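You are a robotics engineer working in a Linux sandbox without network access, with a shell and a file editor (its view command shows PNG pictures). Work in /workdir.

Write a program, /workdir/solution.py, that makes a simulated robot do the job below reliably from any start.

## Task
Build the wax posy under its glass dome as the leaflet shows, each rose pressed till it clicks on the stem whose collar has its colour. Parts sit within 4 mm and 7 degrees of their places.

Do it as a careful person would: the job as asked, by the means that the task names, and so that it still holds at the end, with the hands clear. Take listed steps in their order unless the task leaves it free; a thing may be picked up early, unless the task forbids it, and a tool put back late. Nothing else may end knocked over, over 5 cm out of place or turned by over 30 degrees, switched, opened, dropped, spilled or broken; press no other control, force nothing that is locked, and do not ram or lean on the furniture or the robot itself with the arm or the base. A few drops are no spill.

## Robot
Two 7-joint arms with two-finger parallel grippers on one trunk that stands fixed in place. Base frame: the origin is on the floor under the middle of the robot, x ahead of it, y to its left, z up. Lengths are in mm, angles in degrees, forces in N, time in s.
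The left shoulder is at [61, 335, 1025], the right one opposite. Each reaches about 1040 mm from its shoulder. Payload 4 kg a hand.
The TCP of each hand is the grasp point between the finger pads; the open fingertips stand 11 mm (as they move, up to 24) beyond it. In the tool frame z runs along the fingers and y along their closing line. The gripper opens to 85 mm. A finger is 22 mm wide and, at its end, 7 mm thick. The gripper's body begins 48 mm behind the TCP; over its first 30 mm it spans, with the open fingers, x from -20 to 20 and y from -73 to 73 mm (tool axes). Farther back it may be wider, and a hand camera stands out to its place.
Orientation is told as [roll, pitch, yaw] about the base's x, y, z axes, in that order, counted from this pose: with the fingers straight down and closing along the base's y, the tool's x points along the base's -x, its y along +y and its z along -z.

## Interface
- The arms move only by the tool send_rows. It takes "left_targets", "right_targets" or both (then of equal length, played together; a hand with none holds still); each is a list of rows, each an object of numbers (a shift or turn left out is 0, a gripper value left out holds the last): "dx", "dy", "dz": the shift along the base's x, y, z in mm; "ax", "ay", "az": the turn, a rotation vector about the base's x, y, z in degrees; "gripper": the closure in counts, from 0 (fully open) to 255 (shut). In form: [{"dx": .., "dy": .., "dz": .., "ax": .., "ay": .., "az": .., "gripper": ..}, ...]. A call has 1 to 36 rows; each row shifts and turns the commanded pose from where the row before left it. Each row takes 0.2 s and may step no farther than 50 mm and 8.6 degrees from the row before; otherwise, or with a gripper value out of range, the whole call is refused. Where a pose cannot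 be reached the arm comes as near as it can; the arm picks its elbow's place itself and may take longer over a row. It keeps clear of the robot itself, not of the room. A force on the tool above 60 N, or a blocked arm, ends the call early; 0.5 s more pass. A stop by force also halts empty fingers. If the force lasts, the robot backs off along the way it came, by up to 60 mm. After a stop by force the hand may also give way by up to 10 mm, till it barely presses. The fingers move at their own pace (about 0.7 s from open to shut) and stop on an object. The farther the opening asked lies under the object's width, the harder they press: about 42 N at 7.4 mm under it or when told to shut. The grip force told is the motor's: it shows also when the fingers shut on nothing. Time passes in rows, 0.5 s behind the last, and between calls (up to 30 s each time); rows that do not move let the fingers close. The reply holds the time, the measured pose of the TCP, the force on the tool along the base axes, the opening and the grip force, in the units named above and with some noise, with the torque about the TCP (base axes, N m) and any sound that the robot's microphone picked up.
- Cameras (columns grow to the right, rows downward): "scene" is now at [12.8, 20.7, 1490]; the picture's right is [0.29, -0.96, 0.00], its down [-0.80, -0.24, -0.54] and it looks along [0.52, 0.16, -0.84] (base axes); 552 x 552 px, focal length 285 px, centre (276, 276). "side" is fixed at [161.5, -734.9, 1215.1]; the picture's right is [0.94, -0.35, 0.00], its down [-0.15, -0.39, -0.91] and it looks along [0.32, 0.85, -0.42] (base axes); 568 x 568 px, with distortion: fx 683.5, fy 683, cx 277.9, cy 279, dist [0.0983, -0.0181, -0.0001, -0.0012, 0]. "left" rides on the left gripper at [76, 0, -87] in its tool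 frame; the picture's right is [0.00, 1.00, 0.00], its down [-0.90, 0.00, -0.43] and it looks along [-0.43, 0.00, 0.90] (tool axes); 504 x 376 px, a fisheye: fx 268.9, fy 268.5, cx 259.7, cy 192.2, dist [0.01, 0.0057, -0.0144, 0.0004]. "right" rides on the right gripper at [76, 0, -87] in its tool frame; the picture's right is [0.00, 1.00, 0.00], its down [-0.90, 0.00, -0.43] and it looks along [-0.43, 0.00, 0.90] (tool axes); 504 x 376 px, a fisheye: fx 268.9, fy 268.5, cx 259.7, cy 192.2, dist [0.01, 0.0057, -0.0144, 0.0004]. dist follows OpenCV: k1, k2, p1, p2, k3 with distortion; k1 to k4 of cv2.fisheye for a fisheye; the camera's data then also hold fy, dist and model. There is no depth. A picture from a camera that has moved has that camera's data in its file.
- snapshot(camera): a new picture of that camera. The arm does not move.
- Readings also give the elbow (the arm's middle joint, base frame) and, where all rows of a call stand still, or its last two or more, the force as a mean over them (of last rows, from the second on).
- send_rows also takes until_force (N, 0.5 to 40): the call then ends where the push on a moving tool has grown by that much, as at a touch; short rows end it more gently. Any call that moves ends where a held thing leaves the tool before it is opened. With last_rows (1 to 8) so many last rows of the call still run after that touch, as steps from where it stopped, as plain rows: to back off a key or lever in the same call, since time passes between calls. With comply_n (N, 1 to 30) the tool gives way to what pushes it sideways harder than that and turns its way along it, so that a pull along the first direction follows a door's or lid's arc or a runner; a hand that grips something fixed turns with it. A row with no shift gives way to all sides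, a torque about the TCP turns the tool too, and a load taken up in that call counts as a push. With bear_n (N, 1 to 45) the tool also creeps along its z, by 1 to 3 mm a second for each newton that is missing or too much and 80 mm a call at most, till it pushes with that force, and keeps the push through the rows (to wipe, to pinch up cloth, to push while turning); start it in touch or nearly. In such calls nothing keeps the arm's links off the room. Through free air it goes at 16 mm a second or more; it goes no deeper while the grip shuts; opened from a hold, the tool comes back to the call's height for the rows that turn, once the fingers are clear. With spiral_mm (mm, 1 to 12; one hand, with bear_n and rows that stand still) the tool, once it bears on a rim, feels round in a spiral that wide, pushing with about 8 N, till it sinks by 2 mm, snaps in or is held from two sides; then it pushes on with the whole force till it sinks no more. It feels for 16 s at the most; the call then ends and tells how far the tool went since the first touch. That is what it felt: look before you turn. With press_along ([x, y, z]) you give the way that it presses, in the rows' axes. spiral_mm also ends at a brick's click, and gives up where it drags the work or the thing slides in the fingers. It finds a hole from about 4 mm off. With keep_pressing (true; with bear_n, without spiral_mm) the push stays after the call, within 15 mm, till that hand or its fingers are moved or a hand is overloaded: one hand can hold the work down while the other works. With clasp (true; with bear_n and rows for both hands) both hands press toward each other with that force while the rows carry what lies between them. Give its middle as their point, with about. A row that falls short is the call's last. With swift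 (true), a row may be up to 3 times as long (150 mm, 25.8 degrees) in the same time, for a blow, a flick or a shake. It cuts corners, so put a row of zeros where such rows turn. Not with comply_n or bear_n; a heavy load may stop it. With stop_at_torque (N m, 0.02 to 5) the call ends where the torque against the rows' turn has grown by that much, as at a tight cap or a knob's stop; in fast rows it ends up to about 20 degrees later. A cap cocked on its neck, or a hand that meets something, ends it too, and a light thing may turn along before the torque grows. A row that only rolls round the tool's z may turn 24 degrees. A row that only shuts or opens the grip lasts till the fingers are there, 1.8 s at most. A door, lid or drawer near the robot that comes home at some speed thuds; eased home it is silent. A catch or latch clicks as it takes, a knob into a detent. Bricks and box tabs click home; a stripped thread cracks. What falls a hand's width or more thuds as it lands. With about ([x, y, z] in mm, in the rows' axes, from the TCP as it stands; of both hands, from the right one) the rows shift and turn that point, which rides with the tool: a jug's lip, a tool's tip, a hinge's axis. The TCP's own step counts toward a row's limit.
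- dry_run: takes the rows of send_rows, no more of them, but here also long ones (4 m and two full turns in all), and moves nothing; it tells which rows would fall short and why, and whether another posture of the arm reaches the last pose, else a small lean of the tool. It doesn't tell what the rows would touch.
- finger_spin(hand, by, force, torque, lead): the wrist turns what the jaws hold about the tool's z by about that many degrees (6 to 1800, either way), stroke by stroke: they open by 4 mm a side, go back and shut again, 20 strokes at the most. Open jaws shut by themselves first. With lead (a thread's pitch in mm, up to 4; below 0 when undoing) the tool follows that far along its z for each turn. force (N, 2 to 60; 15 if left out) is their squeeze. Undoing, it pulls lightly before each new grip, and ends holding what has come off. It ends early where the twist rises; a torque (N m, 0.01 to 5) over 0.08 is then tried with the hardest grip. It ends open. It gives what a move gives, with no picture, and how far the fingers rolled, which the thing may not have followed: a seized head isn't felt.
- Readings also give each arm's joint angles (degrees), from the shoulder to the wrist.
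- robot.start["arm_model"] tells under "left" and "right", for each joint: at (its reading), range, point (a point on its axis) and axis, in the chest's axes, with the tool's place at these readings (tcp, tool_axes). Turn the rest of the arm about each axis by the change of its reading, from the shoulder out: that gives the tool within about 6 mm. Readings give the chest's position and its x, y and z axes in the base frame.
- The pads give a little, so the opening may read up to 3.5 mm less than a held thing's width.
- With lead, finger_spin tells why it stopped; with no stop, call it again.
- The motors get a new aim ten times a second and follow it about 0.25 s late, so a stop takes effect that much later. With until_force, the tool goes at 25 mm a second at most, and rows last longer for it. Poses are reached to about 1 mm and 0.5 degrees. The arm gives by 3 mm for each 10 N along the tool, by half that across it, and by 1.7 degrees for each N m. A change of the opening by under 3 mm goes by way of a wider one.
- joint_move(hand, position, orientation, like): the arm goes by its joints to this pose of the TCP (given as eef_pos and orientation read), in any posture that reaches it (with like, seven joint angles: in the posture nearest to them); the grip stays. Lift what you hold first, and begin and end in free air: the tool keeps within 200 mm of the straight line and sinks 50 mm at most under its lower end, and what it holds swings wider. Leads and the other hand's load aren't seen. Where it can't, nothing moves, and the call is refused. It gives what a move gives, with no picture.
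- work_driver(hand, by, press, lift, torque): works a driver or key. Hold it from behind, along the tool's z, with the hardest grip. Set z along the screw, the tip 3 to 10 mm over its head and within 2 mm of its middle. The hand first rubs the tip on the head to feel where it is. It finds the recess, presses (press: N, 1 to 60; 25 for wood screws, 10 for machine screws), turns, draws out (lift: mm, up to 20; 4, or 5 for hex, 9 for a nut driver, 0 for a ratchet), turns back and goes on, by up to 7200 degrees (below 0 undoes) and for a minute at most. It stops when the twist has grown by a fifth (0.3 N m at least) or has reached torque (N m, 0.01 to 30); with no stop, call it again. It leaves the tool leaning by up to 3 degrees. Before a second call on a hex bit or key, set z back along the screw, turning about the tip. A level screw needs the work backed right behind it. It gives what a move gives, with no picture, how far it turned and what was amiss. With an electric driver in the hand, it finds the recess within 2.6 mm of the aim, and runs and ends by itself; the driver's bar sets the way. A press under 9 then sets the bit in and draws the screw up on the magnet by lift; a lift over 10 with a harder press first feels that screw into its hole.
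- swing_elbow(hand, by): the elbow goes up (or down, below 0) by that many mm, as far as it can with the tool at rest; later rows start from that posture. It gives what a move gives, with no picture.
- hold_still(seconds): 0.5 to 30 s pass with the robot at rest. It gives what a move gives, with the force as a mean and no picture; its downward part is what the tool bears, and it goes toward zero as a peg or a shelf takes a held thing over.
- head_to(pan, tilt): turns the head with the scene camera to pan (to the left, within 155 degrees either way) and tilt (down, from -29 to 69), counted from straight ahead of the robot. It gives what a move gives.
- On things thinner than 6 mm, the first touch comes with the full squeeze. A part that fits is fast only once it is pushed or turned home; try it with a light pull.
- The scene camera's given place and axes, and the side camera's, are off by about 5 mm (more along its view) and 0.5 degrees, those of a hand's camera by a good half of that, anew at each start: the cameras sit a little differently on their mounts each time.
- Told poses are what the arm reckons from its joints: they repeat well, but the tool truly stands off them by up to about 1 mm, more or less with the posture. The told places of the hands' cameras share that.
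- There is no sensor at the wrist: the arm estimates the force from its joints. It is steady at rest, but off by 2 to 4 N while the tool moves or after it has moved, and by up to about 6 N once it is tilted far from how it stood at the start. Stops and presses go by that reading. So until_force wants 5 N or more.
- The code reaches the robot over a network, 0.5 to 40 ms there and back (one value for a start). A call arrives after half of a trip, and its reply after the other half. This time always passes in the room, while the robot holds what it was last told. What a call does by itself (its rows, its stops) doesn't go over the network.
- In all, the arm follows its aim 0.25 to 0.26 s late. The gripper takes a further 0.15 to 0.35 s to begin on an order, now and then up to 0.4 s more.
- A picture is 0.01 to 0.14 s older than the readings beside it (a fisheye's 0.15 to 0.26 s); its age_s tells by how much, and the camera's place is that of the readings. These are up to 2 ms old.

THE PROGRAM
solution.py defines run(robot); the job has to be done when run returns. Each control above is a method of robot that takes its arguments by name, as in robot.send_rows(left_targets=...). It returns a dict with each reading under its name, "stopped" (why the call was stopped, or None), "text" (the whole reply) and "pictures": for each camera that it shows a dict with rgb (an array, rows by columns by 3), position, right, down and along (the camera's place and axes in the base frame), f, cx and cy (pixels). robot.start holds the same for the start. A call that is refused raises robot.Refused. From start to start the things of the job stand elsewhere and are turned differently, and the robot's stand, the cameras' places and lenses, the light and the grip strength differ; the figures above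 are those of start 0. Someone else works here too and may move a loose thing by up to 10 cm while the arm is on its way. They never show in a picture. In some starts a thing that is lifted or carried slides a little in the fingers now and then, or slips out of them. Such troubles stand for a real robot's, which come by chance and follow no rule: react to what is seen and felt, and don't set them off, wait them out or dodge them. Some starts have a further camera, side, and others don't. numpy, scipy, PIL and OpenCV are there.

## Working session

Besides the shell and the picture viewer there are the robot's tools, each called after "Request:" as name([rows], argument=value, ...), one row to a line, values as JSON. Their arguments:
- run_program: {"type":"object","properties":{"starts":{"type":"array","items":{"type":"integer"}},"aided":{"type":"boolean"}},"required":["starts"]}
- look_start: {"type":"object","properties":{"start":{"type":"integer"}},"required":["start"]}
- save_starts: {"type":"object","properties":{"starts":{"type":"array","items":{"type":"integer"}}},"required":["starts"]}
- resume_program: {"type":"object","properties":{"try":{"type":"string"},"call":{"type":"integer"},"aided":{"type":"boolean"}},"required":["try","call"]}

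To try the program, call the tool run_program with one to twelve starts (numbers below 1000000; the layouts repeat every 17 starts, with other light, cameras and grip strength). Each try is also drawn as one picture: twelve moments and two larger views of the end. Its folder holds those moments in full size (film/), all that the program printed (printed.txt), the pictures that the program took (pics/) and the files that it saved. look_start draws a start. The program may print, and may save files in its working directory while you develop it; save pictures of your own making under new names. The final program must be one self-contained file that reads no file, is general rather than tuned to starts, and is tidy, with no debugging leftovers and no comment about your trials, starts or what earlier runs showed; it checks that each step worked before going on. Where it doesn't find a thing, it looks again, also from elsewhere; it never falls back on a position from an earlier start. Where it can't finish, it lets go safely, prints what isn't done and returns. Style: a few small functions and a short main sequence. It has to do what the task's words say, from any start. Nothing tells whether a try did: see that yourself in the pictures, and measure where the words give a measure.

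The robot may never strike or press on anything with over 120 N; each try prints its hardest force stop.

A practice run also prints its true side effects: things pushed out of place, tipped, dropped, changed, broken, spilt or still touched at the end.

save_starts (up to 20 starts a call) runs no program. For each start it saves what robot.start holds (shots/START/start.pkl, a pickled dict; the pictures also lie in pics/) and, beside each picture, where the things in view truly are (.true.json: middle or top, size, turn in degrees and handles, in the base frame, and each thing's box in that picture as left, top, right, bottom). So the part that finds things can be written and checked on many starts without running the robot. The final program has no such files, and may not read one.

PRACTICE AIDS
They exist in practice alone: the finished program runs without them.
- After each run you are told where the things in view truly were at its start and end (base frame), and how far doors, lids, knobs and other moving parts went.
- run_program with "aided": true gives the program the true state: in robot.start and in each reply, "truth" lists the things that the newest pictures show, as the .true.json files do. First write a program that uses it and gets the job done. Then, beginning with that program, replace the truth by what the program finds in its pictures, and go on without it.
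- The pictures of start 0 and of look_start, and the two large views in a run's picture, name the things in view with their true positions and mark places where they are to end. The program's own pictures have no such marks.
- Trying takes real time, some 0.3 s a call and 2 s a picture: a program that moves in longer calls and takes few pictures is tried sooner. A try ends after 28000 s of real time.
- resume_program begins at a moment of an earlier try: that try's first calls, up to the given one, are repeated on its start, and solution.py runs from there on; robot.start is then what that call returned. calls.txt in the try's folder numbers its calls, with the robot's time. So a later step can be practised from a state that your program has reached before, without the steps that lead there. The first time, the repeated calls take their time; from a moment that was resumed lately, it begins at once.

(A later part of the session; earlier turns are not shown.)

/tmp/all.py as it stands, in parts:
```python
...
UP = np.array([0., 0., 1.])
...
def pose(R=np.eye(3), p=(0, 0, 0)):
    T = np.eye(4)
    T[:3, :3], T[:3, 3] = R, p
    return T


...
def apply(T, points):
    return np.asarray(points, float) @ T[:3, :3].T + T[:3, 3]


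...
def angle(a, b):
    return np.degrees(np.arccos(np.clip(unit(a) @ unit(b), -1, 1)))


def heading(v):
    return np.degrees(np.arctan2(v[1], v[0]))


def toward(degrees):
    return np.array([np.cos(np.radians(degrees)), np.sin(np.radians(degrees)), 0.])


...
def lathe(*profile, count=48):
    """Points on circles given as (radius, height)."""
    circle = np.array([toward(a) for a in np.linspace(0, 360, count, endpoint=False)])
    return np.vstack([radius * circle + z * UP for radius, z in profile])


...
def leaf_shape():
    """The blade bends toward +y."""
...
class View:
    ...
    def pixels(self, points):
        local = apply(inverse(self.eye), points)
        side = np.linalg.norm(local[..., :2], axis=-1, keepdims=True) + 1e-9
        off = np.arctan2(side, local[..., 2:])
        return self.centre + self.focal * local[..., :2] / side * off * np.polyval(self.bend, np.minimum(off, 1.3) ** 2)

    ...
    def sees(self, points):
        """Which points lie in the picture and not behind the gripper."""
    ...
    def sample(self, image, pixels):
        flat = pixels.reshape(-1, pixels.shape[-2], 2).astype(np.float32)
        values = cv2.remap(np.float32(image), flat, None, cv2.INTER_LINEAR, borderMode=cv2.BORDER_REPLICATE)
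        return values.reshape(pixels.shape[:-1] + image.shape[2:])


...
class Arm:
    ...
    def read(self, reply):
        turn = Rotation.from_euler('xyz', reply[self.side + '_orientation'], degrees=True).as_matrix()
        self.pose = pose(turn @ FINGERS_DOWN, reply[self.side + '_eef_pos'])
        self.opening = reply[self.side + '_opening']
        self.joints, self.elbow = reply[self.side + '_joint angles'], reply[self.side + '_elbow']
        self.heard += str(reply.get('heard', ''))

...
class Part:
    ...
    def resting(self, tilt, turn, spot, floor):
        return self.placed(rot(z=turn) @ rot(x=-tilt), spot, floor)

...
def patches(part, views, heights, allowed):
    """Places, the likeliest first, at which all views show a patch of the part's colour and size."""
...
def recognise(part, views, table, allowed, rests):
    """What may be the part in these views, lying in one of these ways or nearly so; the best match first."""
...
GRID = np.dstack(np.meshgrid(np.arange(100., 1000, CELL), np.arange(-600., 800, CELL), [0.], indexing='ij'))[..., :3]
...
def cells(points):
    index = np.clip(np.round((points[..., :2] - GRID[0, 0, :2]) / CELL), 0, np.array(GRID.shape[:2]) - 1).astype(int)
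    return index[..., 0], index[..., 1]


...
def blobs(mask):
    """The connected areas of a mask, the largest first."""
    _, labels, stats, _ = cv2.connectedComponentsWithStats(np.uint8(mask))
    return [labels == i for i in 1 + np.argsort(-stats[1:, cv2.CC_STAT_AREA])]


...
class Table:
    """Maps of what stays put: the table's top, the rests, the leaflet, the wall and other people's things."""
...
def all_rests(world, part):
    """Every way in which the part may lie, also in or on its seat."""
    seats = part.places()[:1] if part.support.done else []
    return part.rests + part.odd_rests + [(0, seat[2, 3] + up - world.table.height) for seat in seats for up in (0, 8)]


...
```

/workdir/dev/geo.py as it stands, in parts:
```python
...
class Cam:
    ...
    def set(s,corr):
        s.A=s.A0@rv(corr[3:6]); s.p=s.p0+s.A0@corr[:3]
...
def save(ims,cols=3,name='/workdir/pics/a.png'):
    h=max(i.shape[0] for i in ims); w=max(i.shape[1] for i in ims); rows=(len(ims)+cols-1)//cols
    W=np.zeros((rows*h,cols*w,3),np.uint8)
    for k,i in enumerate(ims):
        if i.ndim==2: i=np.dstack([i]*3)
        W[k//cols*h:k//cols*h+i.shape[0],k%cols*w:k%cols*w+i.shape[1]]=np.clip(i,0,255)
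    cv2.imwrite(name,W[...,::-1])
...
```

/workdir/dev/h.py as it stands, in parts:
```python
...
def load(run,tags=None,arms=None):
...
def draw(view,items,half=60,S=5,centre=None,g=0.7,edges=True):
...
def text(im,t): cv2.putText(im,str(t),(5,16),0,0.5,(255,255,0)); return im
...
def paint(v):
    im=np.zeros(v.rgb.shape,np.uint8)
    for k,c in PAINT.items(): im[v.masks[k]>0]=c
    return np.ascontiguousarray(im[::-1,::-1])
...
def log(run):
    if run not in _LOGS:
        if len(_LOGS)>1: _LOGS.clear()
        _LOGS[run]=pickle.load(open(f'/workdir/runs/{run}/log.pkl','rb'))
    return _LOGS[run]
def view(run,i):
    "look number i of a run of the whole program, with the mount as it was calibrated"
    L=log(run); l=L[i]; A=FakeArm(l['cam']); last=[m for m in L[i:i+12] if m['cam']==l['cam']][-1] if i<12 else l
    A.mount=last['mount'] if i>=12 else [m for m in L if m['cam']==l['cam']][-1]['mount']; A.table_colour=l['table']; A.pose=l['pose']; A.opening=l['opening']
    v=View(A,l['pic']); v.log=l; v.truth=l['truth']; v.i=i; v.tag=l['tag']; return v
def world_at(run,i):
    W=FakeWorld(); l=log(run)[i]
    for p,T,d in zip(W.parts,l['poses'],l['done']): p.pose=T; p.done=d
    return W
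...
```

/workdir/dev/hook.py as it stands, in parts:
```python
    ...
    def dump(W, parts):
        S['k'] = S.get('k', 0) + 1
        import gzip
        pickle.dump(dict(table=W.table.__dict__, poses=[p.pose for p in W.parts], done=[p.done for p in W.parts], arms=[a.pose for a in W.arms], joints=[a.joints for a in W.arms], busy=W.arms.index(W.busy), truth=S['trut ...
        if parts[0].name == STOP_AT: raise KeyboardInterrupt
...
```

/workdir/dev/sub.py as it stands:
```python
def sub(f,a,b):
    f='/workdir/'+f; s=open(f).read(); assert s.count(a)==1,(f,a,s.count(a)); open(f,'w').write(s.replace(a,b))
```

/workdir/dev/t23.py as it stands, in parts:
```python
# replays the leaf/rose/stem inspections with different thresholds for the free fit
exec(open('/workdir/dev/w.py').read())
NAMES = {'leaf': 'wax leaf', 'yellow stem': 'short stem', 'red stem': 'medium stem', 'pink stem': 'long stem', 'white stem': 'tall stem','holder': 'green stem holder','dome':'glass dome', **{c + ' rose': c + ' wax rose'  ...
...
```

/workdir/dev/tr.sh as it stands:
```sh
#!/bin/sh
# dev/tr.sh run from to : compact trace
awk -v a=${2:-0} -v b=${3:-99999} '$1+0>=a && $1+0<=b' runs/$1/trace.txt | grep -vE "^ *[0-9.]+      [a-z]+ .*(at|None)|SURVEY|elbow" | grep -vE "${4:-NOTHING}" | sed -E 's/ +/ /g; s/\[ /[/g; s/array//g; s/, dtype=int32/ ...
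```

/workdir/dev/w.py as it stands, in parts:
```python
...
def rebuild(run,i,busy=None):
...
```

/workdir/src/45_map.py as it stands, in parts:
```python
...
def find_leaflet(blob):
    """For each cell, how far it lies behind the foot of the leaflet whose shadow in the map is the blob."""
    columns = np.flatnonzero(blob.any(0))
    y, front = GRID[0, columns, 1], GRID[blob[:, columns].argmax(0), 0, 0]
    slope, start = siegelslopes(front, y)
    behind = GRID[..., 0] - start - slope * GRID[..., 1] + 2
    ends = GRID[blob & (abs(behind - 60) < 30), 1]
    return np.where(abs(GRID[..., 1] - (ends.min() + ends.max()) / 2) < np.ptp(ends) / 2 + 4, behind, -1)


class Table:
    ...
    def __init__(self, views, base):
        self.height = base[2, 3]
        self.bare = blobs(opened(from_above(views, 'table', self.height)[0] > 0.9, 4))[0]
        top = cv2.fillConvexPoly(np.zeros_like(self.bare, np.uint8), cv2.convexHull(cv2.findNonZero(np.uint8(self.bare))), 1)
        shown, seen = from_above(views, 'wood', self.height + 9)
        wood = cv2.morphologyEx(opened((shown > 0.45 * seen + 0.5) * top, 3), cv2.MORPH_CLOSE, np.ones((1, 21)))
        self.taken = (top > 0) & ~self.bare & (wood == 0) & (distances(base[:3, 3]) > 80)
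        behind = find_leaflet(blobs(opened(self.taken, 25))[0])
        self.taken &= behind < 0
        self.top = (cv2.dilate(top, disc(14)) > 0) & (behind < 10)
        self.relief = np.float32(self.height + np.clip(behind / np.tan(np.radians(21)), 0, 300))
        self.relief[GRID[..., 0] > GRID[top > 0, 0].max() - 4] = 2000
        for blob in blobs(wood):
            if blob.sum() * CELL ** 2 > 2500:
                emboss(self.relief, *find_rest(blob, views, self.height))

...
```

View /workdir/pics/a.png

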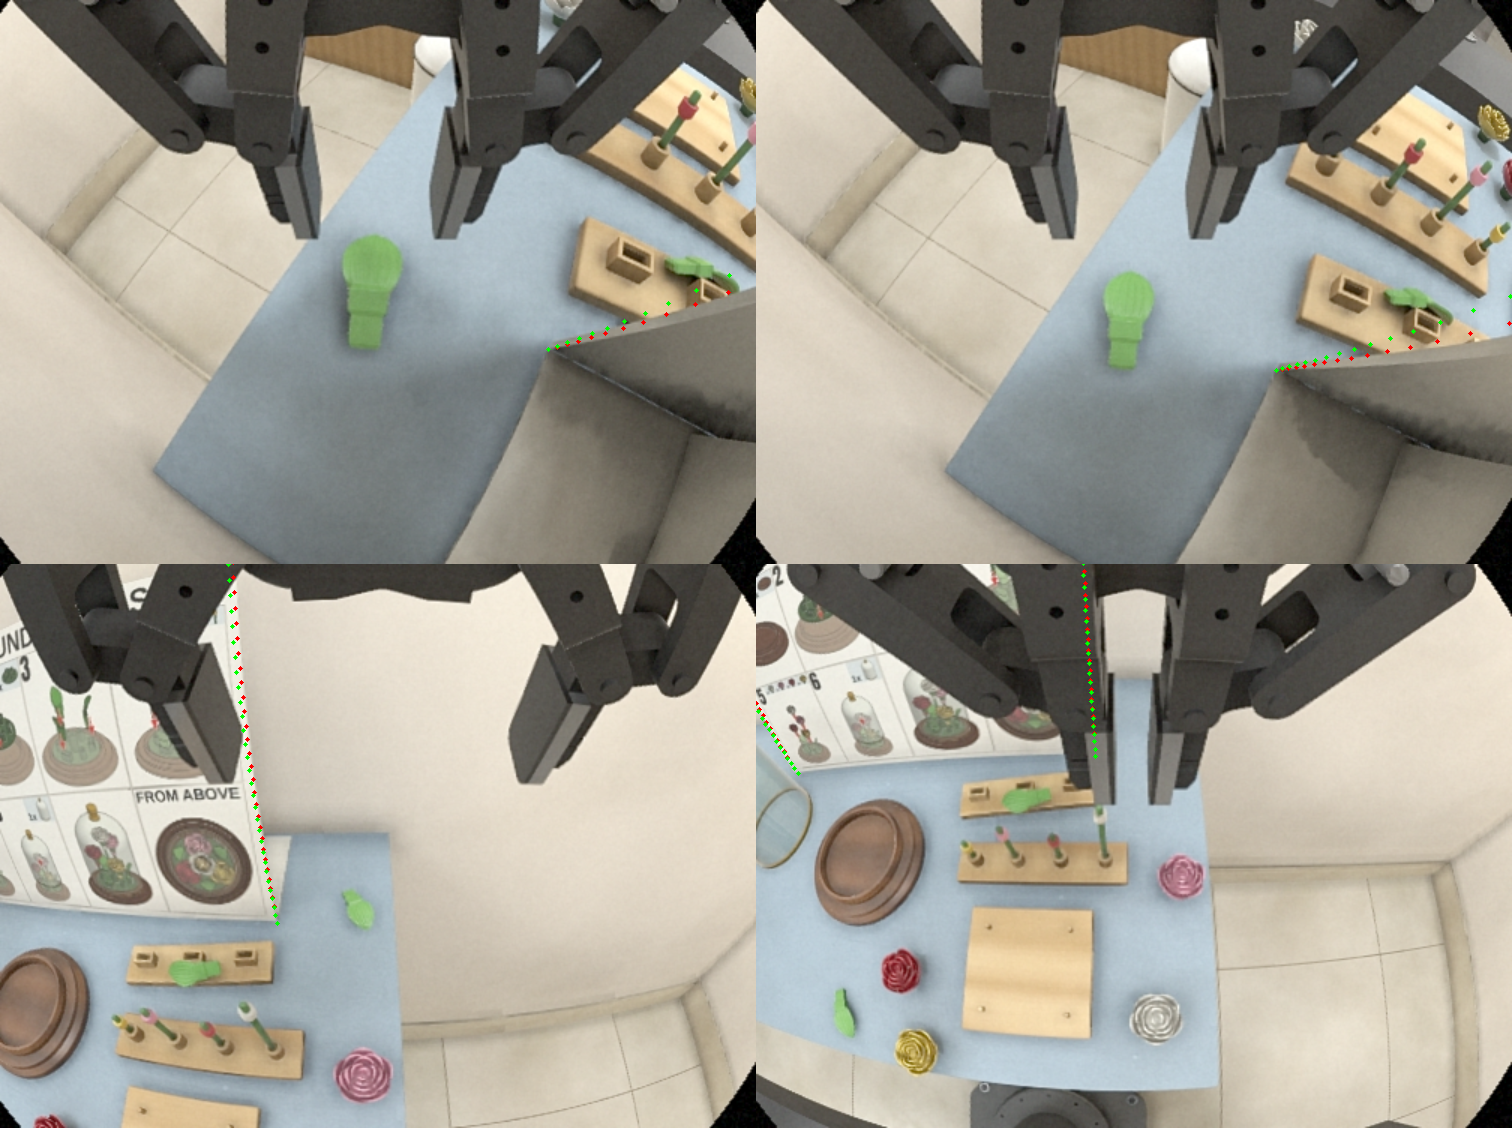

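```bash
cd /workdir; cat > /tmp/a.py <<'E'
exec(open('/workdir/dev/h.py').read())
runs=sorted(d.split('/')[1] for d in glob.glob('runs/*/log.pkl') if d.split('/')[1]>='015')
seen=set(); out={}
for run in runs[::-1]:
    lay=int(run.split('start')[1])%17
    if lay in seen: continue
    L=log(run)
    idx=[i for i in range(min(12,len(L))) if 'sweep' in L[i]['tag']][:10]
    if len(idx)<10 or len(L)<12: continue
    seen.add(lay)
    V=[view(run,i) for i in idx]; base=L[idx[-1]+1]['poses'][0]
    tr=[t for v in V for t in v.truth if t['name']=='leaflet'][0]
    keep={}
    f=find_leaflet
    def spy(blob): keep['blob']=blob; keep['b']=f(blob); return keep['b']
    find_leaflet=spy; T=Table(V,base); find_leaflet=f
    b=keep['b']; ys=GRID[0,(b>0).any(0),1]
    c=np.array(tr['centre']); d=toward(tr['yaw']); n=toward(tr['yaw']+90); ends=[c-57.5*n+s*210*d for s in (1,-1)]
    print(run,'true ends',[e[:2].round() for e in ends],'map y',ys.min(),ys.max(),'behind at true foot',[round(float(b[cells(e+k*10*d)]),1) for e,k in zip(ends,(-1,1))],flush=True)
    out[run]=(keep['blob'],T.bare,ends)
pickle.dump(out,open('/tmp/blobs.pkl','wb'))
E
python3 /tmp/a.py
```

```text
020_start8 true ends [array([ 628., -175.]), array([628., 245.])] map y -178.0 250.0 behind at true foot [0.0, 0.0]
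020_start7 true ends [array([ 576., -140.]), array([576., 280.])] map y -142.0 300.0 behind at true foot [-4.0, -4.0]
020_start3 true ends [array([ 721., -191.]), array([728., 229.])] map y -194.0 230.0 behind at true foot [-5.8, -5.0]
020_start2 true ends [array([ 678., -171.]), array([685., 249.])] map y -176.0 250.0 behind at true foot [-5.1, -4.6]
020_start13 true ends [array([ 570., -230.]), array([585., 190.])] map y -236.0 190.0 behind at true foot [-3.1, -1.7]
020_start1 true ends [array([ 586., -204.]), array([564., 216.])] map y -204.0 220.0 behind at true foot [0.9, -2.1]
018_start9 true ends [array([ 684., -193.]), array([677., 227.])] map y -196.0 238.0 behind at true foot [2.0, -4.0]
018_start6 true ends [array([ 572., -151.]), array([572., 269.])] map y -154.0 270.0 behind at true foot [-2.0, -2.0]
017_start4 true ends [array([ 578., -206.]), array([585., 214.])] map y -210.0 216.0 behind at true foot [-3.1, -3.0]
015_start5 true ends [array([ 578., -116.]), array([578., 304.])] map y -118.0 322.0 behind at true foot [-2.0, -2.0]
015_start14 true ends [array([ 728., -246.]), array([735., 174.])] map y -250.0 176.0 behind at true foot [-0.9, -0.6]
015_start12 true ends [array([ 575., -154.]), array([568., 266.])] map y -156.0 272.0 behind at true foot [-2.7, -2.6]
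015_start0 true ends [array([ 576., -140.]), array([576., 280.])] map y -142.0 284.0 behind at true foot [-4.0, -4.0]
```

```bash
cd /workdir; python3 - <<'E'
exec(open('/workdir/dev/sub.py').read())
sub('src/45_map.py','behind = GRID[..., 0] - start - slope * GRID[..., 1] + 2','behind = GRID[..., 0] - start - slope * GRID[..., 1] + 6')
sub('src/45_map.py','np.tan(np.radians(21))','np.tan(np.radians(12))')
sub('src/45_map.py','(behind < 10)','(behind < 14)')
E
W=200 dev/tr.sh 020_start1 140 425 | head -40; cat > /tmp/a.py <<'E'
exec(open('/workdir/dev/h.py').read())
L=log('020_start1')
idx=[i for i,l in enumerate(L) if 160<l['t']<260]
print([(i,L[i]['tag'][:16]) for i in idx])
print([t for t in L[idx[5]]['truth'] if t['name']=='wax leaf'])
ims=[]
for i in idx[1:13]:
    v=view('020_start1',i); ims.append(text(draw(v,[],half=40,S=4,centre=np.array([452,70,771.])),i))
save(ims,4)
E
python3 /tmp/a.py
```

```text
 145.5 PLAN 2 leaf left direct cost 7.2 [527.4 -12.6 768.1 82.8 -28.8 3.6] open 36 lean 44 cpu 0.2
 154.1 look 16 take [526.6 -12.4 838.9 82.8 -28.8 3.5] j [8 46 -22 88 -18 39 87]
 154.1 still True score 0.97/0.89 moved [2. -1.5 -0. ] at [527.5 -27.5 744.1] tilt 73 yaw -9 ERR [-0.5 -0.5 1.1] tt 73 yaw -8.0
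 157.1 look 17 take [529.8 -13.9 802.6 81.7 -28.6 4. ] j [8 51 -22 88 -18 37 90]
 157.1 still True score 0.95/0.89 moved [0.1 0.3 -0. ] at [527.6 -27.2 744.1] tilt 73 yaw -8 ERR [-0.4 -0.2 1.1] tt 73 yaw -8.0
 160.2 take True opening 22.9 F [-1.4, 0.9, 0.2]
 166.9 reply {'stopped': 'stopped in row 1 (left hand): the held thing left the tool; the commanded pose is now the measured one', 'stopped in row 1 (left hand)': 'the held thing left the tool; the co
 166.9 MISHAP the left arm was stopped: stopped in row 1 (left hand): the held thing left the tool; the commanded pose is now the measured one send<go<travel (([459.4, 66.2, 897.9, 59.7, 37.8, -22.1])
 275.1 look 29 look_from<sweep<survey [399.6 324.6 1000. 21.4 6.9 -18.8] j [-18 -3 -25 122 10 43 144]
 280.1 look 30 look_from<sweep<survey [399.1 205.8 999.9 0. 0.1 -19.9] j [-7 0 -34 119 12 43 144]
 323.3 look 37 look_from<sweep<survey [399.5 -274.9 999.9 -3.5 -1.3 -20.2] j [-42 -5 -51 122 0 41 166]
 354.1 joint_move clock: 357.1 | left_eef_pos: [390.6, 549.7, 1000.4] | left_orientation: [-0.2, 0.1, 90.1] | left_ft_force: [-0.4, 0.1, -1.0] | left_wrist_torque: [-0.07, -0.1, 0.02] | left_opening: 
 419.2 PLAN 3 leaf right ROUGH cost 2.3 [413.5 223.5 767.5 -75. 14.5 3.9] open 36 lean 88 cpu 12.9
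[(18, 'look_from<sweep<'), (19, 'look_from<sweep<'), (20, 'look_from<sweep<'), (21, 'look_from<sweep<'), (22, 'look_from<sweep<'), (23, 'look_from<sweep<'), (24, 'look_from<sweep<'), (25, 'look_from<sweep<'), (26, 'look_from<sweep<'), (27, 'look_from<sweep<')]
[{'name': 'wax leaf', 'centre': [414.0, -246.0, 743.0], 'size': [23.0, 19.0, 48.0], 'yaw': 17.0, 'tilt': 73, 'foot_top_z': [726.0, 759.0]}, {'name': 'wax leaf', 'centre': [417.0, 215.0, 743.0], 'size': [23.0, 19.0, 48.0], 'yaw': 20.0, 'tilt': 73, 'foot_top_z': [726.0, 759.0]}, {'name': 'wax leaf', 'centre': [454.0, 87.0, 771.0], 'size': [23.0, 19.0, 48.0], 'yaw': -17.0, 'tilt': 75, 'foot_top_z': [750.0, 791.0]}]
```

View /workdir/pics/a.png

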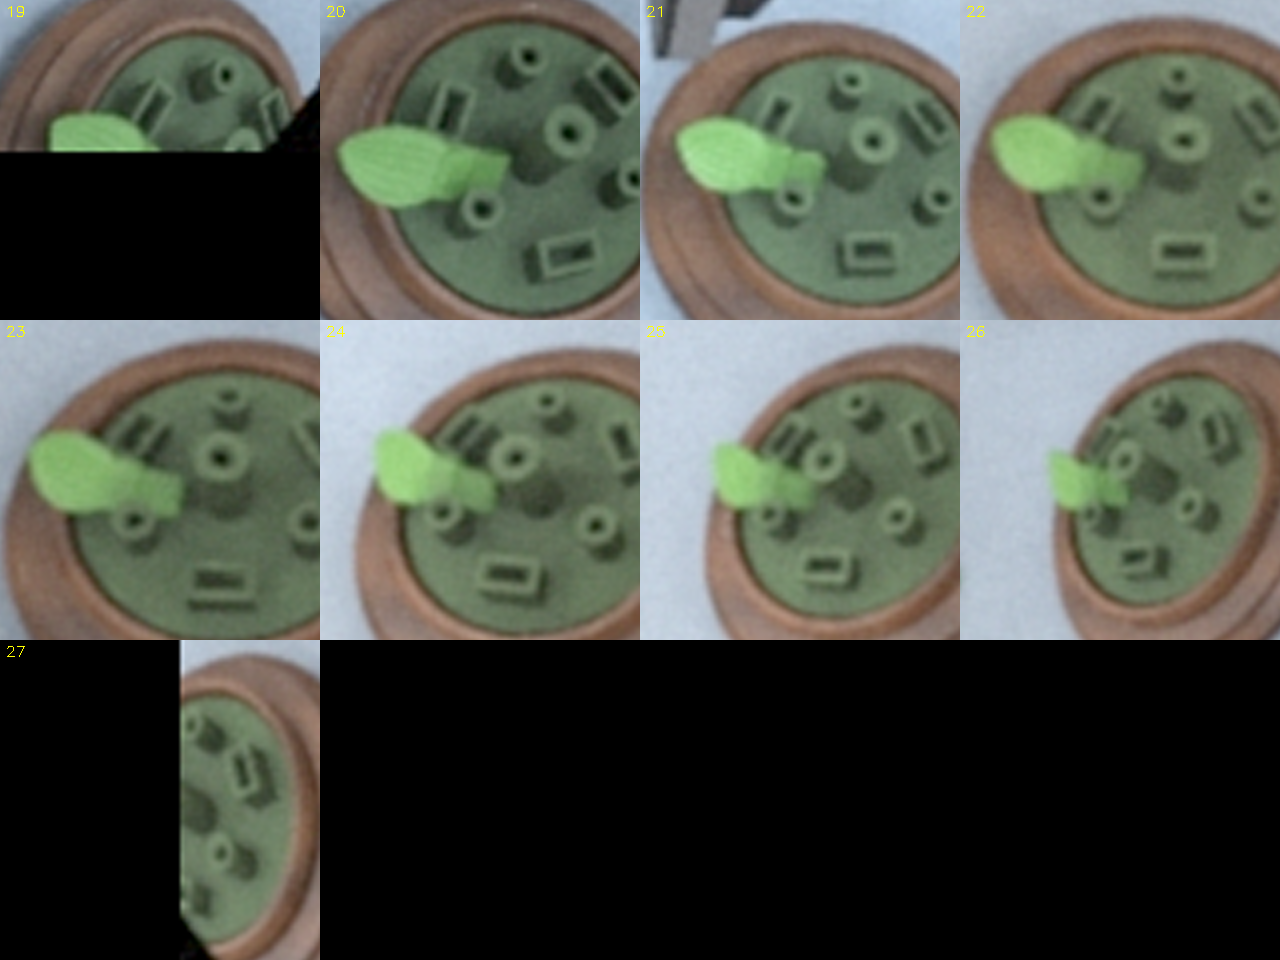

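```bash
cd /workdir; cat > /tmp/a.py <<'E'
exec(open('/workdir/dev/w.py').read())
run='020_start1'
V=[view(run,i) for i in range(18,28)]
W=rebuild(run,27); p=W.parts[2]
for q in W.parts[2:5]: print(q.done, None if q.pose is None else q.pose[:3,3])
rests=all_rests(W,p); near=lambda s: np.linalg.norm(s[:,:2]-[454,87],axis=1)<60
heights=[apply(p.resting(t,0,UP,W.table.height+f),p.mark)[2] for t,f in rests]
print(np.round(heights))
print(patches(p,V,heights,near))
for m in recognise(p,V,W.table.height,near,rests): print(m.score,m.usual,apply(m.pose,(0,6,24)),angle(m.pose[:3,2],UP),heading(m.pose[:3,0]))
ims=[]
for v in V[2:6]:
    u,w=v.pixels(np.array([452,70,771.])).astype(int); ims.append(cv2.resize(np.ascontiguousarray(paint(v)[::-1,::-1][w-40:w+40,u-40:u+40][::-1,::-1]),None,fx=4,fy=4,interpolation=cv2.INTER_NEAREST))
save(ims,4)
E
python3 /tmp/a.py
```

```text
False [ 420.94 -267.84  741.8 ]
False [424.18 191.82 741.8 ]
False None
[749. 759. 743. 753. 760. 766. 772. 780. 790. 751. 757. 763. 771. 781. 754. 760. 766. 774. 784. 753. 759. 765. 773. 783. 745. 751. 757. 765. 775. 797. 805.]
[array([455.43,  94.41, 765.99]), array([446.72,  83.04, 779.99]), array([447.24,  69.97, 770.58]), array([458.62,  80.67, 756.58]), array([466.72,  99.32, 745.26]), array([432.81,  71.42, 804.6 ]), array([441.74,  96.57, 796.6 ]), array([434.41,  85.27, 804.6 ]), array([464.43, 111.87, 745.26]), array([437.07,  60.06, 789.99])]
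0.49289245194358644 False [447.18  93.78 766.26] 62.27782060214406 -54.62822316383169
0.48464092504761014 False [448.47  93.06 763.79] 65.09744152433285 -58.65226099437809
0.4825689509786081 False [444.74  93.07 770.58] 67.59247052987055 -58.67855520117733
0.4353141420700307 True [465.96  88.69 759.5 ] 115.0000000012648 -135.98190204289318
0.4334114698831547 False [448.27  95.37 778.9 ] 49.461877022820204 139.72791072798498
0.4191584482094328 False [436.97  84.6  774.49] 78.87877683947873 108.3402111178597
0.39654920825738993 False [460.72  91.58 757.2 ] 72.95317489179857 -177.92690599819517
0.3864057232230349 False [438.12  82.65 788.13] 7.171966820133951 -137.8399243243028
0.3803921707146386 False [438.04  82.61 786.78] 2.9522479804724364 -127.93377397674121
0.35068174865906443 False [451.98  80.9  777.06] 76.36628662937522 171.12849257777862
```

View /workdir/pics/a.png

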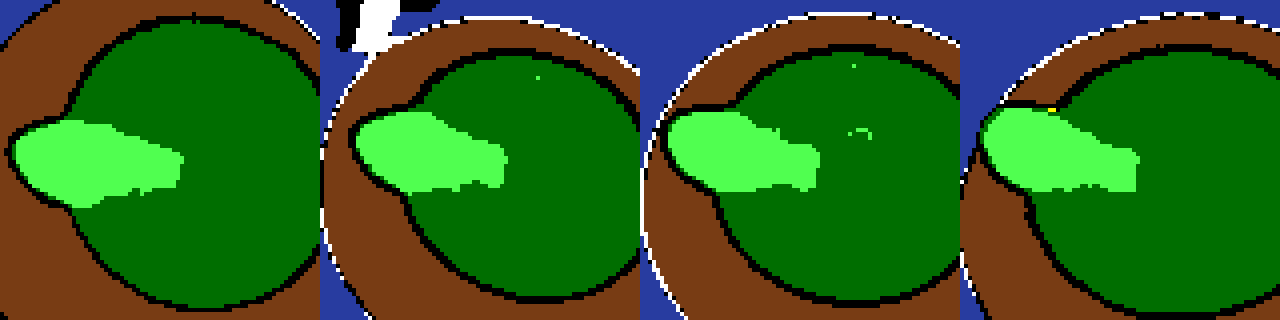

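```bash
cd /workdir; cat > dev/slips.py <<'E'
import glob,re,pickle,sys,numpy as np
NAMES = {'holder': 'green stem holder', 'leaf': 'wax leaf', 'dome': 'glass dome', 'yellow stem': 'short stem', 'red stem': 'medium stem', 'pink stem': 'long stem', 'white stem': 'tall stem', **{c + ' rose': c + ' wax rose' for c in ('red','pink','white','yellow')}}
for f in sorted(glob.glob('runs/*/trace.txt')):
    run=f.split('/')[1]
    if run<(sys.argv[1] if len(sys.argv)>1 else '013'): continue
    L=None; part=None; last=0; takes=0
    for l in open(f):
        m=re.match(r'\s*([\d.]+) PLAN (\d+ )?([a-z ]+?) (left|right)',l)
        if m: part=m[3]
        if 'take True' in l: tt=float(l.split()[0]); takes+=1
        if 'MISHAP' in l and ('left the tool' in l or 'no longer held' in l):
            t=float(l.split()[0])
            if t-last<10: last=t; continue
            last=t
            L=L or pickle.load(open('runs/%s/log.pkl'%run,'rb'))
            tr={tuple(x['centre']):x for e in L if t<e['t']<t+75 for x in e['truth'] if x['name']==NAMES[part]}
            b=[x for e in L[:8] for x in e['truth'] if x['name']=='walnut base'][0]['centre']
            hand=re.search(r'\(array\(\[(.*?)\]',l)
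            print(run,'%4.0f'%t,part,'where',l.split(' (array')[0].split()[-1][:28],'hand',np.round(np.array(eval(hand[1])[:3])-[b[0],b[1],740]) if hand else '', '->',[(np.round(np.subtract(c,[b[0],b[1],740])).tolist(),x['tilt']) for c,x in tr.items() if x['tilt']>10 or part!='leaf'])
E
python3 dev/slips.py
```

```text
013_start0  103 holder where send<go<travel hand [-160.   77.  108.] -> [([-155.0, 68.0, 16.0], 0)]
014_start5  194 leaf where send<go<travel hand [-147.   24.  161.] -> [([-134.0, 148.0, 3.0], 73), ([-169.0, 46.0, 8.0], 115), ([54.0, -290.0, 3.0], 73)]
015_start0  577 red stem where send<go<travel hand [ -2. -60. 205.] -> [([32.0, -99.0, 4.0], 87)]
015_start5   89 holder where send<go<travel hand [-123.  264.  173.] -> [([-128.0, 264.0, 16.0], 0)]
015_start5  280 leaf where send<go<travel hand [-145.   30.  162.] -> [([-134.0, 148.0, 3.0], 73), ([-143.0, 30.0, 8.0], 115), ([54.0, -290.0, 3.0], 73)]
016_start4   96 holder where send<go<aim hand [-0.  1. 99.] -> [([0.0, 0.0, 34.0], 0)]
017_start4  185 leaf where send<go<travel hand [  28. -304.  142.] -> [([66.0, -317.0, 8.0], 115), ([198.0, -317.0, 3.0], 73), ([-58.0, -262.0, 3.0], 73)]
017_start7  801 red stem where send<go<travel hand [ -7.   5. 206.] -> [([68.0, -39.0, 4.0], 87)]
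017_start8 1017 yellow rose where send<grip<insert hand [-12. -27.  90.] -> [([-21.0, 2.0, 58.0], 19)]
017_start8 1145 yellow rose where send<feel_down<insert hand [-11. -23.  83.] -> [([-4.0, -15.0, 58.0], 60)]
018_start9  346 leaf where send<go<travel hand [119. 335. 131.] -> [([156.0, 320.0, 8.0], 115), ([101.0, -150.0, 8.0], 85)]
018_start9  849 white stem where send<go<travel hand [ -3. -64. 277.] -> [([60.0, -84.0, 4.0], 88)]
018_start9 1022 white stem where send<go<travel hand [-130.   79.  181.] -> [([-112.0, 66.0, 4.0], 88)]
018_start9 1409 white rose where send<grip<insert hand [ -0.   0. 156.] -> [([43.0, -109.0, 14.0], 57)]
020_start1  167 leaf where send<go<travel hand [  9.  16. 158.] -> [([-36.0, -296.0, 3.0], 73), ([-33.0, 165.0, 3.0], 73), ([4.0, 37.0, 31.0], 75)]
020_start2  363 leaf where send<go<travel hand [  90. -269.  119.] -> [([86.0, -275.0, 7.0], 60)]
020_start2  622 red stem where send<go<travel hand [   9. -209.  205.] -> [([1.0, -182.0, 14.0], 87)]
020_start2  872 red stem where send<feel_down<insert hand [-27.  15.  83.] -> [([1.0, -178.0, 14.0], 87)]
020_start7  492 leaf where send<go<travel hand [-19.   5. 165.] -> [([41.0, -174.0, 15.0], 80), ([-23.0, -4.0, 30.0], 80)]
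020_start7  967 leaf where send<go<travel hand [  71. -176.   50.] -> []
```

```bash
cd /workdir; W=190 dev/tr.sh 020_start2 600 1450 "look|refresh" | cut -c1-190 | head -80
```

```text
 602.0 feel left -1.0 of 13 xy [0.2 -0.3] steps [2.2 2.6 2. 3.6 2.1 2.4 1.9] Fz [0 -2 -2]
 602.9 slid False share 0.49 [-0.1 -0.1 -0. ] [0.1 -0.2 -0.1] at [536.2 24.4 784.2] tilt 0 ERR [0.2 -0.6 -0.8] tt 0 yaw -75.0
 606.0 PLAN 9 red stem right direct cost 0.4 [560.1 -159. 809.7 -75. -19.3 -5.2] open 23 lean 20 cpu 0.3
 614.0 still True score 0.68/0.60 moved [-1.6 -0.9 -0. ] at [560.1 -166. 776.9] tilt 0 ERR [0.1 -1. -0.1] tt 0 yaw -90.0
 616.9 still True score 0.73/0.60 moved [0.1 0.5 -0. ] at [560.2 -165.5 776.9] tilt 0 ERR [0.2 -0.5 -0.1] tt 0 yaw -90.0
 620.3 take True opening 9.7 F [1.6, -0.9, -1.0]
 622.4 reply {'stopped': 'stopped in row 6 (right hand): the held thing left the tool; the commanded pose is now the measured one', 'stopped in row 6 (right hand)': 'the held thing left the 
 622.4 MISHAP the right arm was stopped: stopped in row 6 (right hand): the held thing left the tool; the commanded pose is now the measured one send<go<travel (([559.3, -159.4, 945.1, -75. 
 709.0 PLAN 10 red stem left ROUGH cost 24.8 [556.6 -128.5 771.9 60. -39. 22.5] open 50 lean 57 cpu 6.6
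 718.4 still True score 0.82/0.62 moved [-2.1 -1. 0. ] at [550.3 -133.4 753.6] tilt 87 ERR [-0.7 -1.4 -0.4] tt 87 yaw -157.0
 721.4 still True score 0.86/0.62 moved [-0.1 0.6 0. ] at [550.2 -132.8 753.6] tilt 87 ERR [-0.8 -0.8 -0.4] tt 87 yaw -157.0
 724.7 take True opening 4.3 F [1.6, -2.0, 9.0]
 749.1 feel left -1.7 of 13 xy [0.4 0.7] steps [2.5 2.7 2.8 2.3 2.4 2.4 2.6 2.2 2.8 2.2 2.3] Fz [3 2 5]
 751.5 laid down [442. 128.8 836.9 185.6 23.3 -19.6]
 769.8 INSPECT red stem score 0.71 at [456.4 140.8 743.6] tilt 87 ERR [-94.6 268.8 -10.4] tt 87 yaw -19.0 cpu 3
 769.8 PLAN 11 red stem left ROUGH cost 4.4 [471.8 139.4 764.1 165. 0. 0. ] open 23 lean 87 cpu 7.6
 789.4 still True score 0.81/0.71 moved [0.6 -0.3 -0. ] at [457. 140.4 743.6] tilt 87 ERR [-94. 268.4 -10.4] tt 87 yaw -19.0
 792.5 still True score 0.83/0.71 moved [-0.3 -0.1 0. ] at [456.7 140.2 743.6] tilt 87 ERR [-94.3 268.2 -10.4] tt 87 yaw -19.0
 795.9 take True opening 9.7 F [0.7, -0.1, 2.9]
 814.3 feel left -0.8 of 13 xy [0.1 -0.2] steps [2.7 2.4 2.6 2.3 2.6 2.7 2.6 2.4 2.1 2.5 1. ] Fz [1 1 8]
 816.7 laid down [430. 210.9 833.8 260.7 0.1 -0. ]
 836.0 INSPECT red stem score 0.76 at [427.1 195.7 743.6] tilt 87 ERR [-123.9 323.7 -10.4] tt 87 yaw -19.0 cpu 1
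 836.0 PLAN 12 red stem left direct cost 6.9 [431.9 224.3 759.7 80.3 -58.2 9.9] open 23 lean 28 cpu 0.1
 847.7 still True score 0.86/0.76 moved [0.5 -0.8 -0. ] at [427.5 195. 743.6] tilt 87 ERR [-123.5 323. -10.4] tt 87 yaw -19.0
 850.7 still True score 0.83/0.76 moved [-0.4 0.2 0. ] at [427.1 195.2 743.6] tilt 87 ERR [-123.9 323.2 -10.4] tt 87 yaw -19.0
 852.7 touch left 2.2
 854.3 take True opening 9.7 F [2.2, -0.6, 10.3]
 863.3 hold share 0.84 moved [-0.3 0.3 -0.2] [0.1 5.1 -0.2] at [535.8 74.9 912.7] tilt 5 ERR [-15.2 202.9 158.7] tt 87 yaw -19.0
 865.5 hold share 0.82 moved [-0.3 0.2 -0.3] [-0. -0.4 0. ] at [535.4 74.7 912.7] tilt 0 ERR [-15.6 202.7 158.7] tt 87 yaw -19.0
 872.1 reply {'stopped': 'stopped in row 1 (left hand): the held thing left the tool; the commanded pose is now the measured one', 'heard': 'thud', 'stopped in row 1 (left hand)': 'the held 
 872.1 MISHAP the left arm was stopped: stopped in row 1 (left hand): the held thing left the tool; the commanded pose is now the measured one send<feel_down<insert (([522.7, 64.9, 822.7, 43
 935.2 PLAN 13 red stem right ROUGH cost 18.8 [551.9 -133.6 775.4 -120. 13. -7.5] open 31 lean 100 cpu 5.3
 958.7 still True score 0.79/0.60 moved [-1.9 -0.1 -0. ] at [549.7 -128.8 753.6] tilt 87 ERR [-1.3 -0.8 -0.4] tt 87 yaw -19.0
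 961.7 still True score 0.79/0.60 moved [0. 0.2 -0. ] at [549.8 -128.6 753.6] tilt 87 ERR [-1.2 -0.6 -0.4] tt 87 yaw -19.0
 967.7 take False opening 31.0 F [1.8, -0.8, -2.4]
 984.1 INSPECT red stem score 0.52 at [554.9 -115.4 749.8] tilt 67 ERR [-0.1 1.6 -1.2] tt 72 yaw -24.0 cpu 2
 984.1 MISHAP there is no way to take the red stem choose (([519. , -178.9, 859.5, -6.3, -0. , -0.2]), ([14, 35, -5, 94, 4, 50, 152]))
1262.8 INSPECT red stem score 0.53 at [556.2 -115.7 748.9] tilt 64 ERR [1.2 1.3 -2.1] tt 72 yaw -24.0 cpu 2
1262.8 PLAN 15 red stem right ROUGH cost 3.0 [567.2 -107.2 775.5 -135. 0. 0. ] open 22 lean 64 cpu 6.0
1279.2 still True score 0.77/0.53 moved [-1.5 -0.4 0. ] at [555.1 -116.5 748.9] tilt 64 ERR [0.1 0.5 -2.1] tt 72 yaw -24.0
1282.1 still True score 0.72/0.53 moved [0.2 -0.4 0. ] at [555.2 -116.8 748.9] tilt 64 ERR [0.2 0.2 -2.1] tt 72 yaw -24.0
1284.3 reply {'stopped': "stopped in row 3 (right hand): the force on the tool changed by as much as was asked; the commanded pose now lies on the row's line, as far along as the tool got", 
1284.3 touch left 11.7
1285.6 take False opening 23.0 F [0.5, 0.5, -3.0]
1302.2 INSPECT red stem score 0.51 at [556.4 -115.3 748.7] tilt 66 ERR [1.4 1.7 -2.3] tt 72 yaw -23.0 cpu 2
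1302.2 PLAN 16 red stem right ROUGH cost 6.4 [567.5 -107.1 776. -150. 7.5 -13. ] open 22 lean 81 cpu 5.6
1319.0 still True score 0.80/0.51 moved [-2.1 -0.2 0. ] at [554.8 -116. 748.7] tilt 66 ERR [-0.2 1. -2.3] tt 72 yaw -23.0
1321.9 still True score 0.81/0.51 moved [0. -0.3 0. ] at [554.8 -116.4 748.7] tilt 66 ERR [-0.2 0.6 -2.3] tt 72 yaw -23.0
1324.2 reply {'stopped': "stopped in row 3 (right hand): the force on the tool changed by as much as was asked; the commanded pose now lies on the row's line, as far along as the tool got", 
1324.2 touch left 10.2
1325.6 take False opening 22.0 F [1.4, -0.9, -2.4]
1342.8 INSPECT red stem score 0.61 at [555.6 -115.2 753.6] tilt 87 ERR [-0.4 0.8 2.6] tt 72 yaw -23.0 cpu 2
1342.8 PLAN 17 red stem right ROUGH cost 3.6 [560.4 -112.4 773.8 -150. 0. 0. ] open 22 lean 87 cpu 6.4
1359.7 still True score 0.69/0.61 moved [-3.8 -0.6 0. ] at [553.5 -118.1 753.6] tilt 87 ERR [-2.5 -2.1 2.6] tt 72 yaw -23.0
1362.7 still True score 0.66/0.61 moved [0. -0.4 -0. ] at [553.3 -118.2 753.6] tilt 87 ERR [-2.7 -2.2 2.6] tt 72 yaw -23.0
1366.0 take True opening 9.7 F [1.9, -1.0, -1.7]
1382.6 feel left -0.5 of 13 xy [-0.1 1.1] steps [2.2 3.6 2.1 2.2 2.4 2.5 1.9 2.7 2.7 2.9 0.4] Fz [0 0 1]
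1385.1 laid down [495.3 -68.1 833.5 -59.9 0.3 0.2]
1399.9 INSPECT red stem score 0.80 at [497. -70.3 743.6] tilt 87 ERR [1. 0.7 -0.4] tt 87 yaw 34.0 cpu 1
1399.9 PLAN 18 red stem right direct cost 10.1 [484.5 -48.9 762.8 -239.7 -37.1 -21.7] open 23 lean 44 cpu 0.1
1414.9 still True score 0.87/0.80 moved [-1.1 1.7 -0. ] at [495.9 -68.5 743.6] tilt 87 ERR [-0.1 2.5 -0.4] tt 87 yaw 34.0
1417.8 still True score 0.89/0.80 moved [-0.2 0.3 0. ] at [495.7 -68.2 743.6] tilt 87 ERR [-0.3 2.8 -0.4] tt 87 yaw 34.0
1419.9 touch left 2.3
1421.0 take True opening 9.7 F [1.5, 0.6, 3.8]
1429.5 hold share 0.89 moved [0.8 -0.1 4.8] [-2.3 3.1 4.1] at [533.8 77. 907.5] tilt 5 ERR [-1.2 2. -1.5] tt 5 yaw 59.0
1431.7 hold share 0.89 moved [-0.4 0.3 0.3] [-0. 1.7 0.1] at [536.6 74.7 911.8] tilt 2 ERR [-1.4 1.7 -1.2] tt 3 yaw 62.0
1441.8 feel left 1.2 of 13 xy [0.2 0.8] steps [2.2 2.8 2.7 2.2 2.4 1.6 1.4] Fz [-1 1 4]
1442.8 slid False share 0.54 [-0. 0. -0.3] [0.1 -0.1 -0.3] at [536.2 75.9 791.8] tilt 0 ERR [-1.8 1.9 -1.2] tt 5 yaw 62.0
1445.8 MISHAP the pink stem is not found install_one (([548.7, 54.2, 860. , -236.5, 43.6, 22.2]), ([7, 61, -20, 64, -32, 67, -59]))
```

```bash
cd /workdir; cat > /tmp/a.py <<'E'
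exec(open('/workdir/dev/h.py').read())
ims=[]
def tones(v,px):
    smooth=cv2.GaussianBlur(v.rgb,(0,0),0.8)+4; lg=np.log(smooth/v.arm.table_colour).astype(np.float32)
    r,b=lg[...,0]-lg[...,1],lg[...,2]-lg[...,1]; t=np.dstack([np.degrees(np.arctan2(b,r)),np.hypot(r,b),lg[...,1]])
    return v.sample(t,px[None])[0]
for run in ('020_start3','020_start8','020_start13','018_start6','018_start9','015_start14'):
    L=log(run)
    i=[i for i,l in enumerate(L) if l['part'] in (9,10) and 'aim' in l['tag']][0]
    v=view(run,i); W=world_at(run,i); h=W.holder if hasattr(W,'holder') else W.parts[1]
    ims.append(text(draw(v,[],half=60,S=3.5,centre=h.pose[:3,3]+30*UP),run))
    P=apply(W.parts[8].pose,[[0,0,z] for z in range(32,75,4)]); t=tones(v,v.pixels(P))
    Q=apply(h.pose,lathe((41,5),(18,5),count=24)); Q=Q[v.sees(Q)]; u=tones(v,v.pixels(Q))
    print(run,'shaft',np.percentile(t,[20,50,80],axis=0).T.round(2).tolist(),'\n       holder',np.percentile(u,[20,50,80],axis=0).T.round(2).tolist())
    for k in (6,7):
        s=W.parts[k]; t=tones(v,v.pixels(apply(s.pose,s.mark+lathe((1.5,-1),(1.5,1),count=4)))); print('       ',s.name,np.median(t,0))
save(ims,3)
E
python3 /tmp/a.py
```

```text
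020_start3 shaft [[-106.32, -105.62, -104.31], [0.64, 0.65, 0.69], [-1.04, -0.98, -0.86]] 
       holder [[-106.9, -104.44, -102.26], [0.44, 0.46, 0.58], [-0.98, -0.88, -0.69]]
        red stem [-8.79  0.93 -1.1 ]
        pink stem [-2.4   0.57 -0.63]
020_start8 shaft [[-105.27, -104.86, -103.79], [0.71, 0.72, 0.74], [-1.0, -0.97, -0.95]] 
       holder [[-104.71, -102.11, -100.74], [0.42, 0.45, 0.67], [-1.05, -0.96, -0.78]]
        red stem [-9.49  0.89 -1.3 ]
        pink stem [-6.83  0.51 -0.58]
020_start13 shaft [[-104.41, -103.04, -102.56], [0.67, 0.7, 0.74], [-1.08, -0.98, -0.9]] 
       holder [[-103.41, -100.65, -98.46], [0.46, 0.49, 0.61], [-1.19, -1.03, -0.81]]
        red stem [-92.66   0.62  -0.93]
        pink stem [-1.91  0.59 -0.69]
018_start6 shaft [[-105.14, -104.83, -103.59], [0.66, 0.67, 0.69], [-1.07, -0.97, -0.91]] 
       holder [[-103.82, -102.07, -99.61], [0.45, 0.49, 0.56], [-1.08, -0.96, -0.75]]
        red stem [-5.78  1.07 -1.24]
        pink stem [-3.19  0.61 -0.64]
018_start9 shaft [[-104.2, -103.63, -103.02], [0.65, 0.67, 0.69], [-1.0, -0.87, -0.8]] 
       holder [[-104.67, -101.81, -100.1], [0.43, 0.46, 0.61], [-1.09, -1.0, -0.81]]
        red stem [-7.76  0.84 -0.8 ]
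        pink stem [-3.82  0.56 -0.71]
015_start14 shaft [[-105.88, -105.11, -104.31], [0.66, 0.71, 0.74], [-0.9, -0.87, -0.8]] 
       holder [[-104.82, -103.74, -101.15], [0.45, 0.47, 0.59], [-1.02, -0.93, -0.71]]
        red stem [-9.73  0.94 -1.22]
        pink stem [-13.09   0.49  -0.65]
```

View /workdir/pics/a.png

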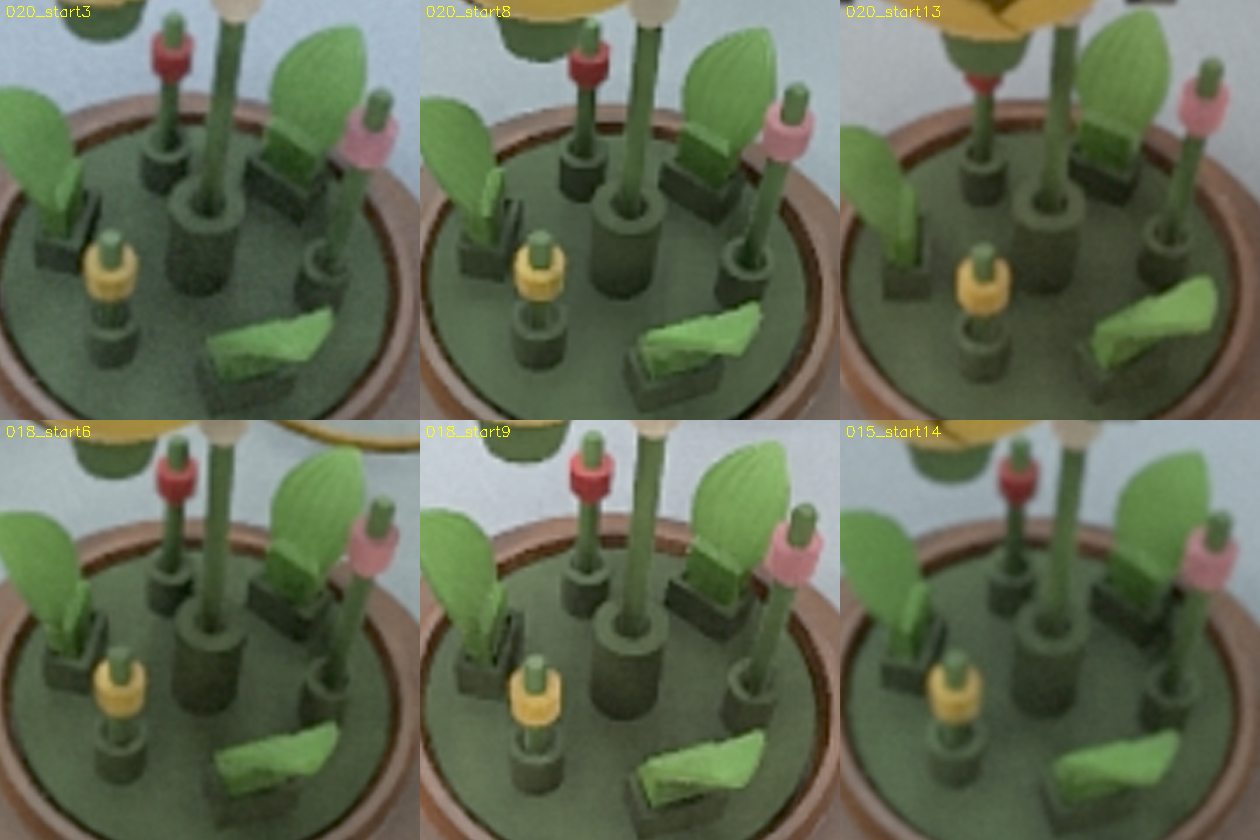

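```bash
cd /workdir; cat > /tmp/a.py <<'E'
exec(open('/workdir/dev/h.py').read())
run='020_start7'; L=log(run)
idx=[i for i,l in enumerate(L) if 'inspect' in l['tag']]; print(idx)
ims=[]
for k in (3,6):
    T=L[idx[k+2]+1]['poses']; T=min([t for t in T[2:5] if t is not None],key=lambda t:abs(t[1,3]+74))
    for i in idx[k:k+3]:
        v=view(run,i); ims.append(text(draw(v,[(leaf_shape(),T)],half=50,S=4,edges=False),i))
for i in (10,12,13):
    v=view(run,i); ims.append(text(draw(v,[],half=40,S=5,centre=np.array([514,-75,755.])),i))
save(ims,3)
E
python3 /tmp/a.py
```

```text
[16, 17, 18, 19, 20, 21, 22, 23, 24, 44, 45, 46, 47, 48, 49, 82, 83, 84, 86, 87, 88, 90, 91, 92, 95, 96, 97, 99, 100, 101]
```

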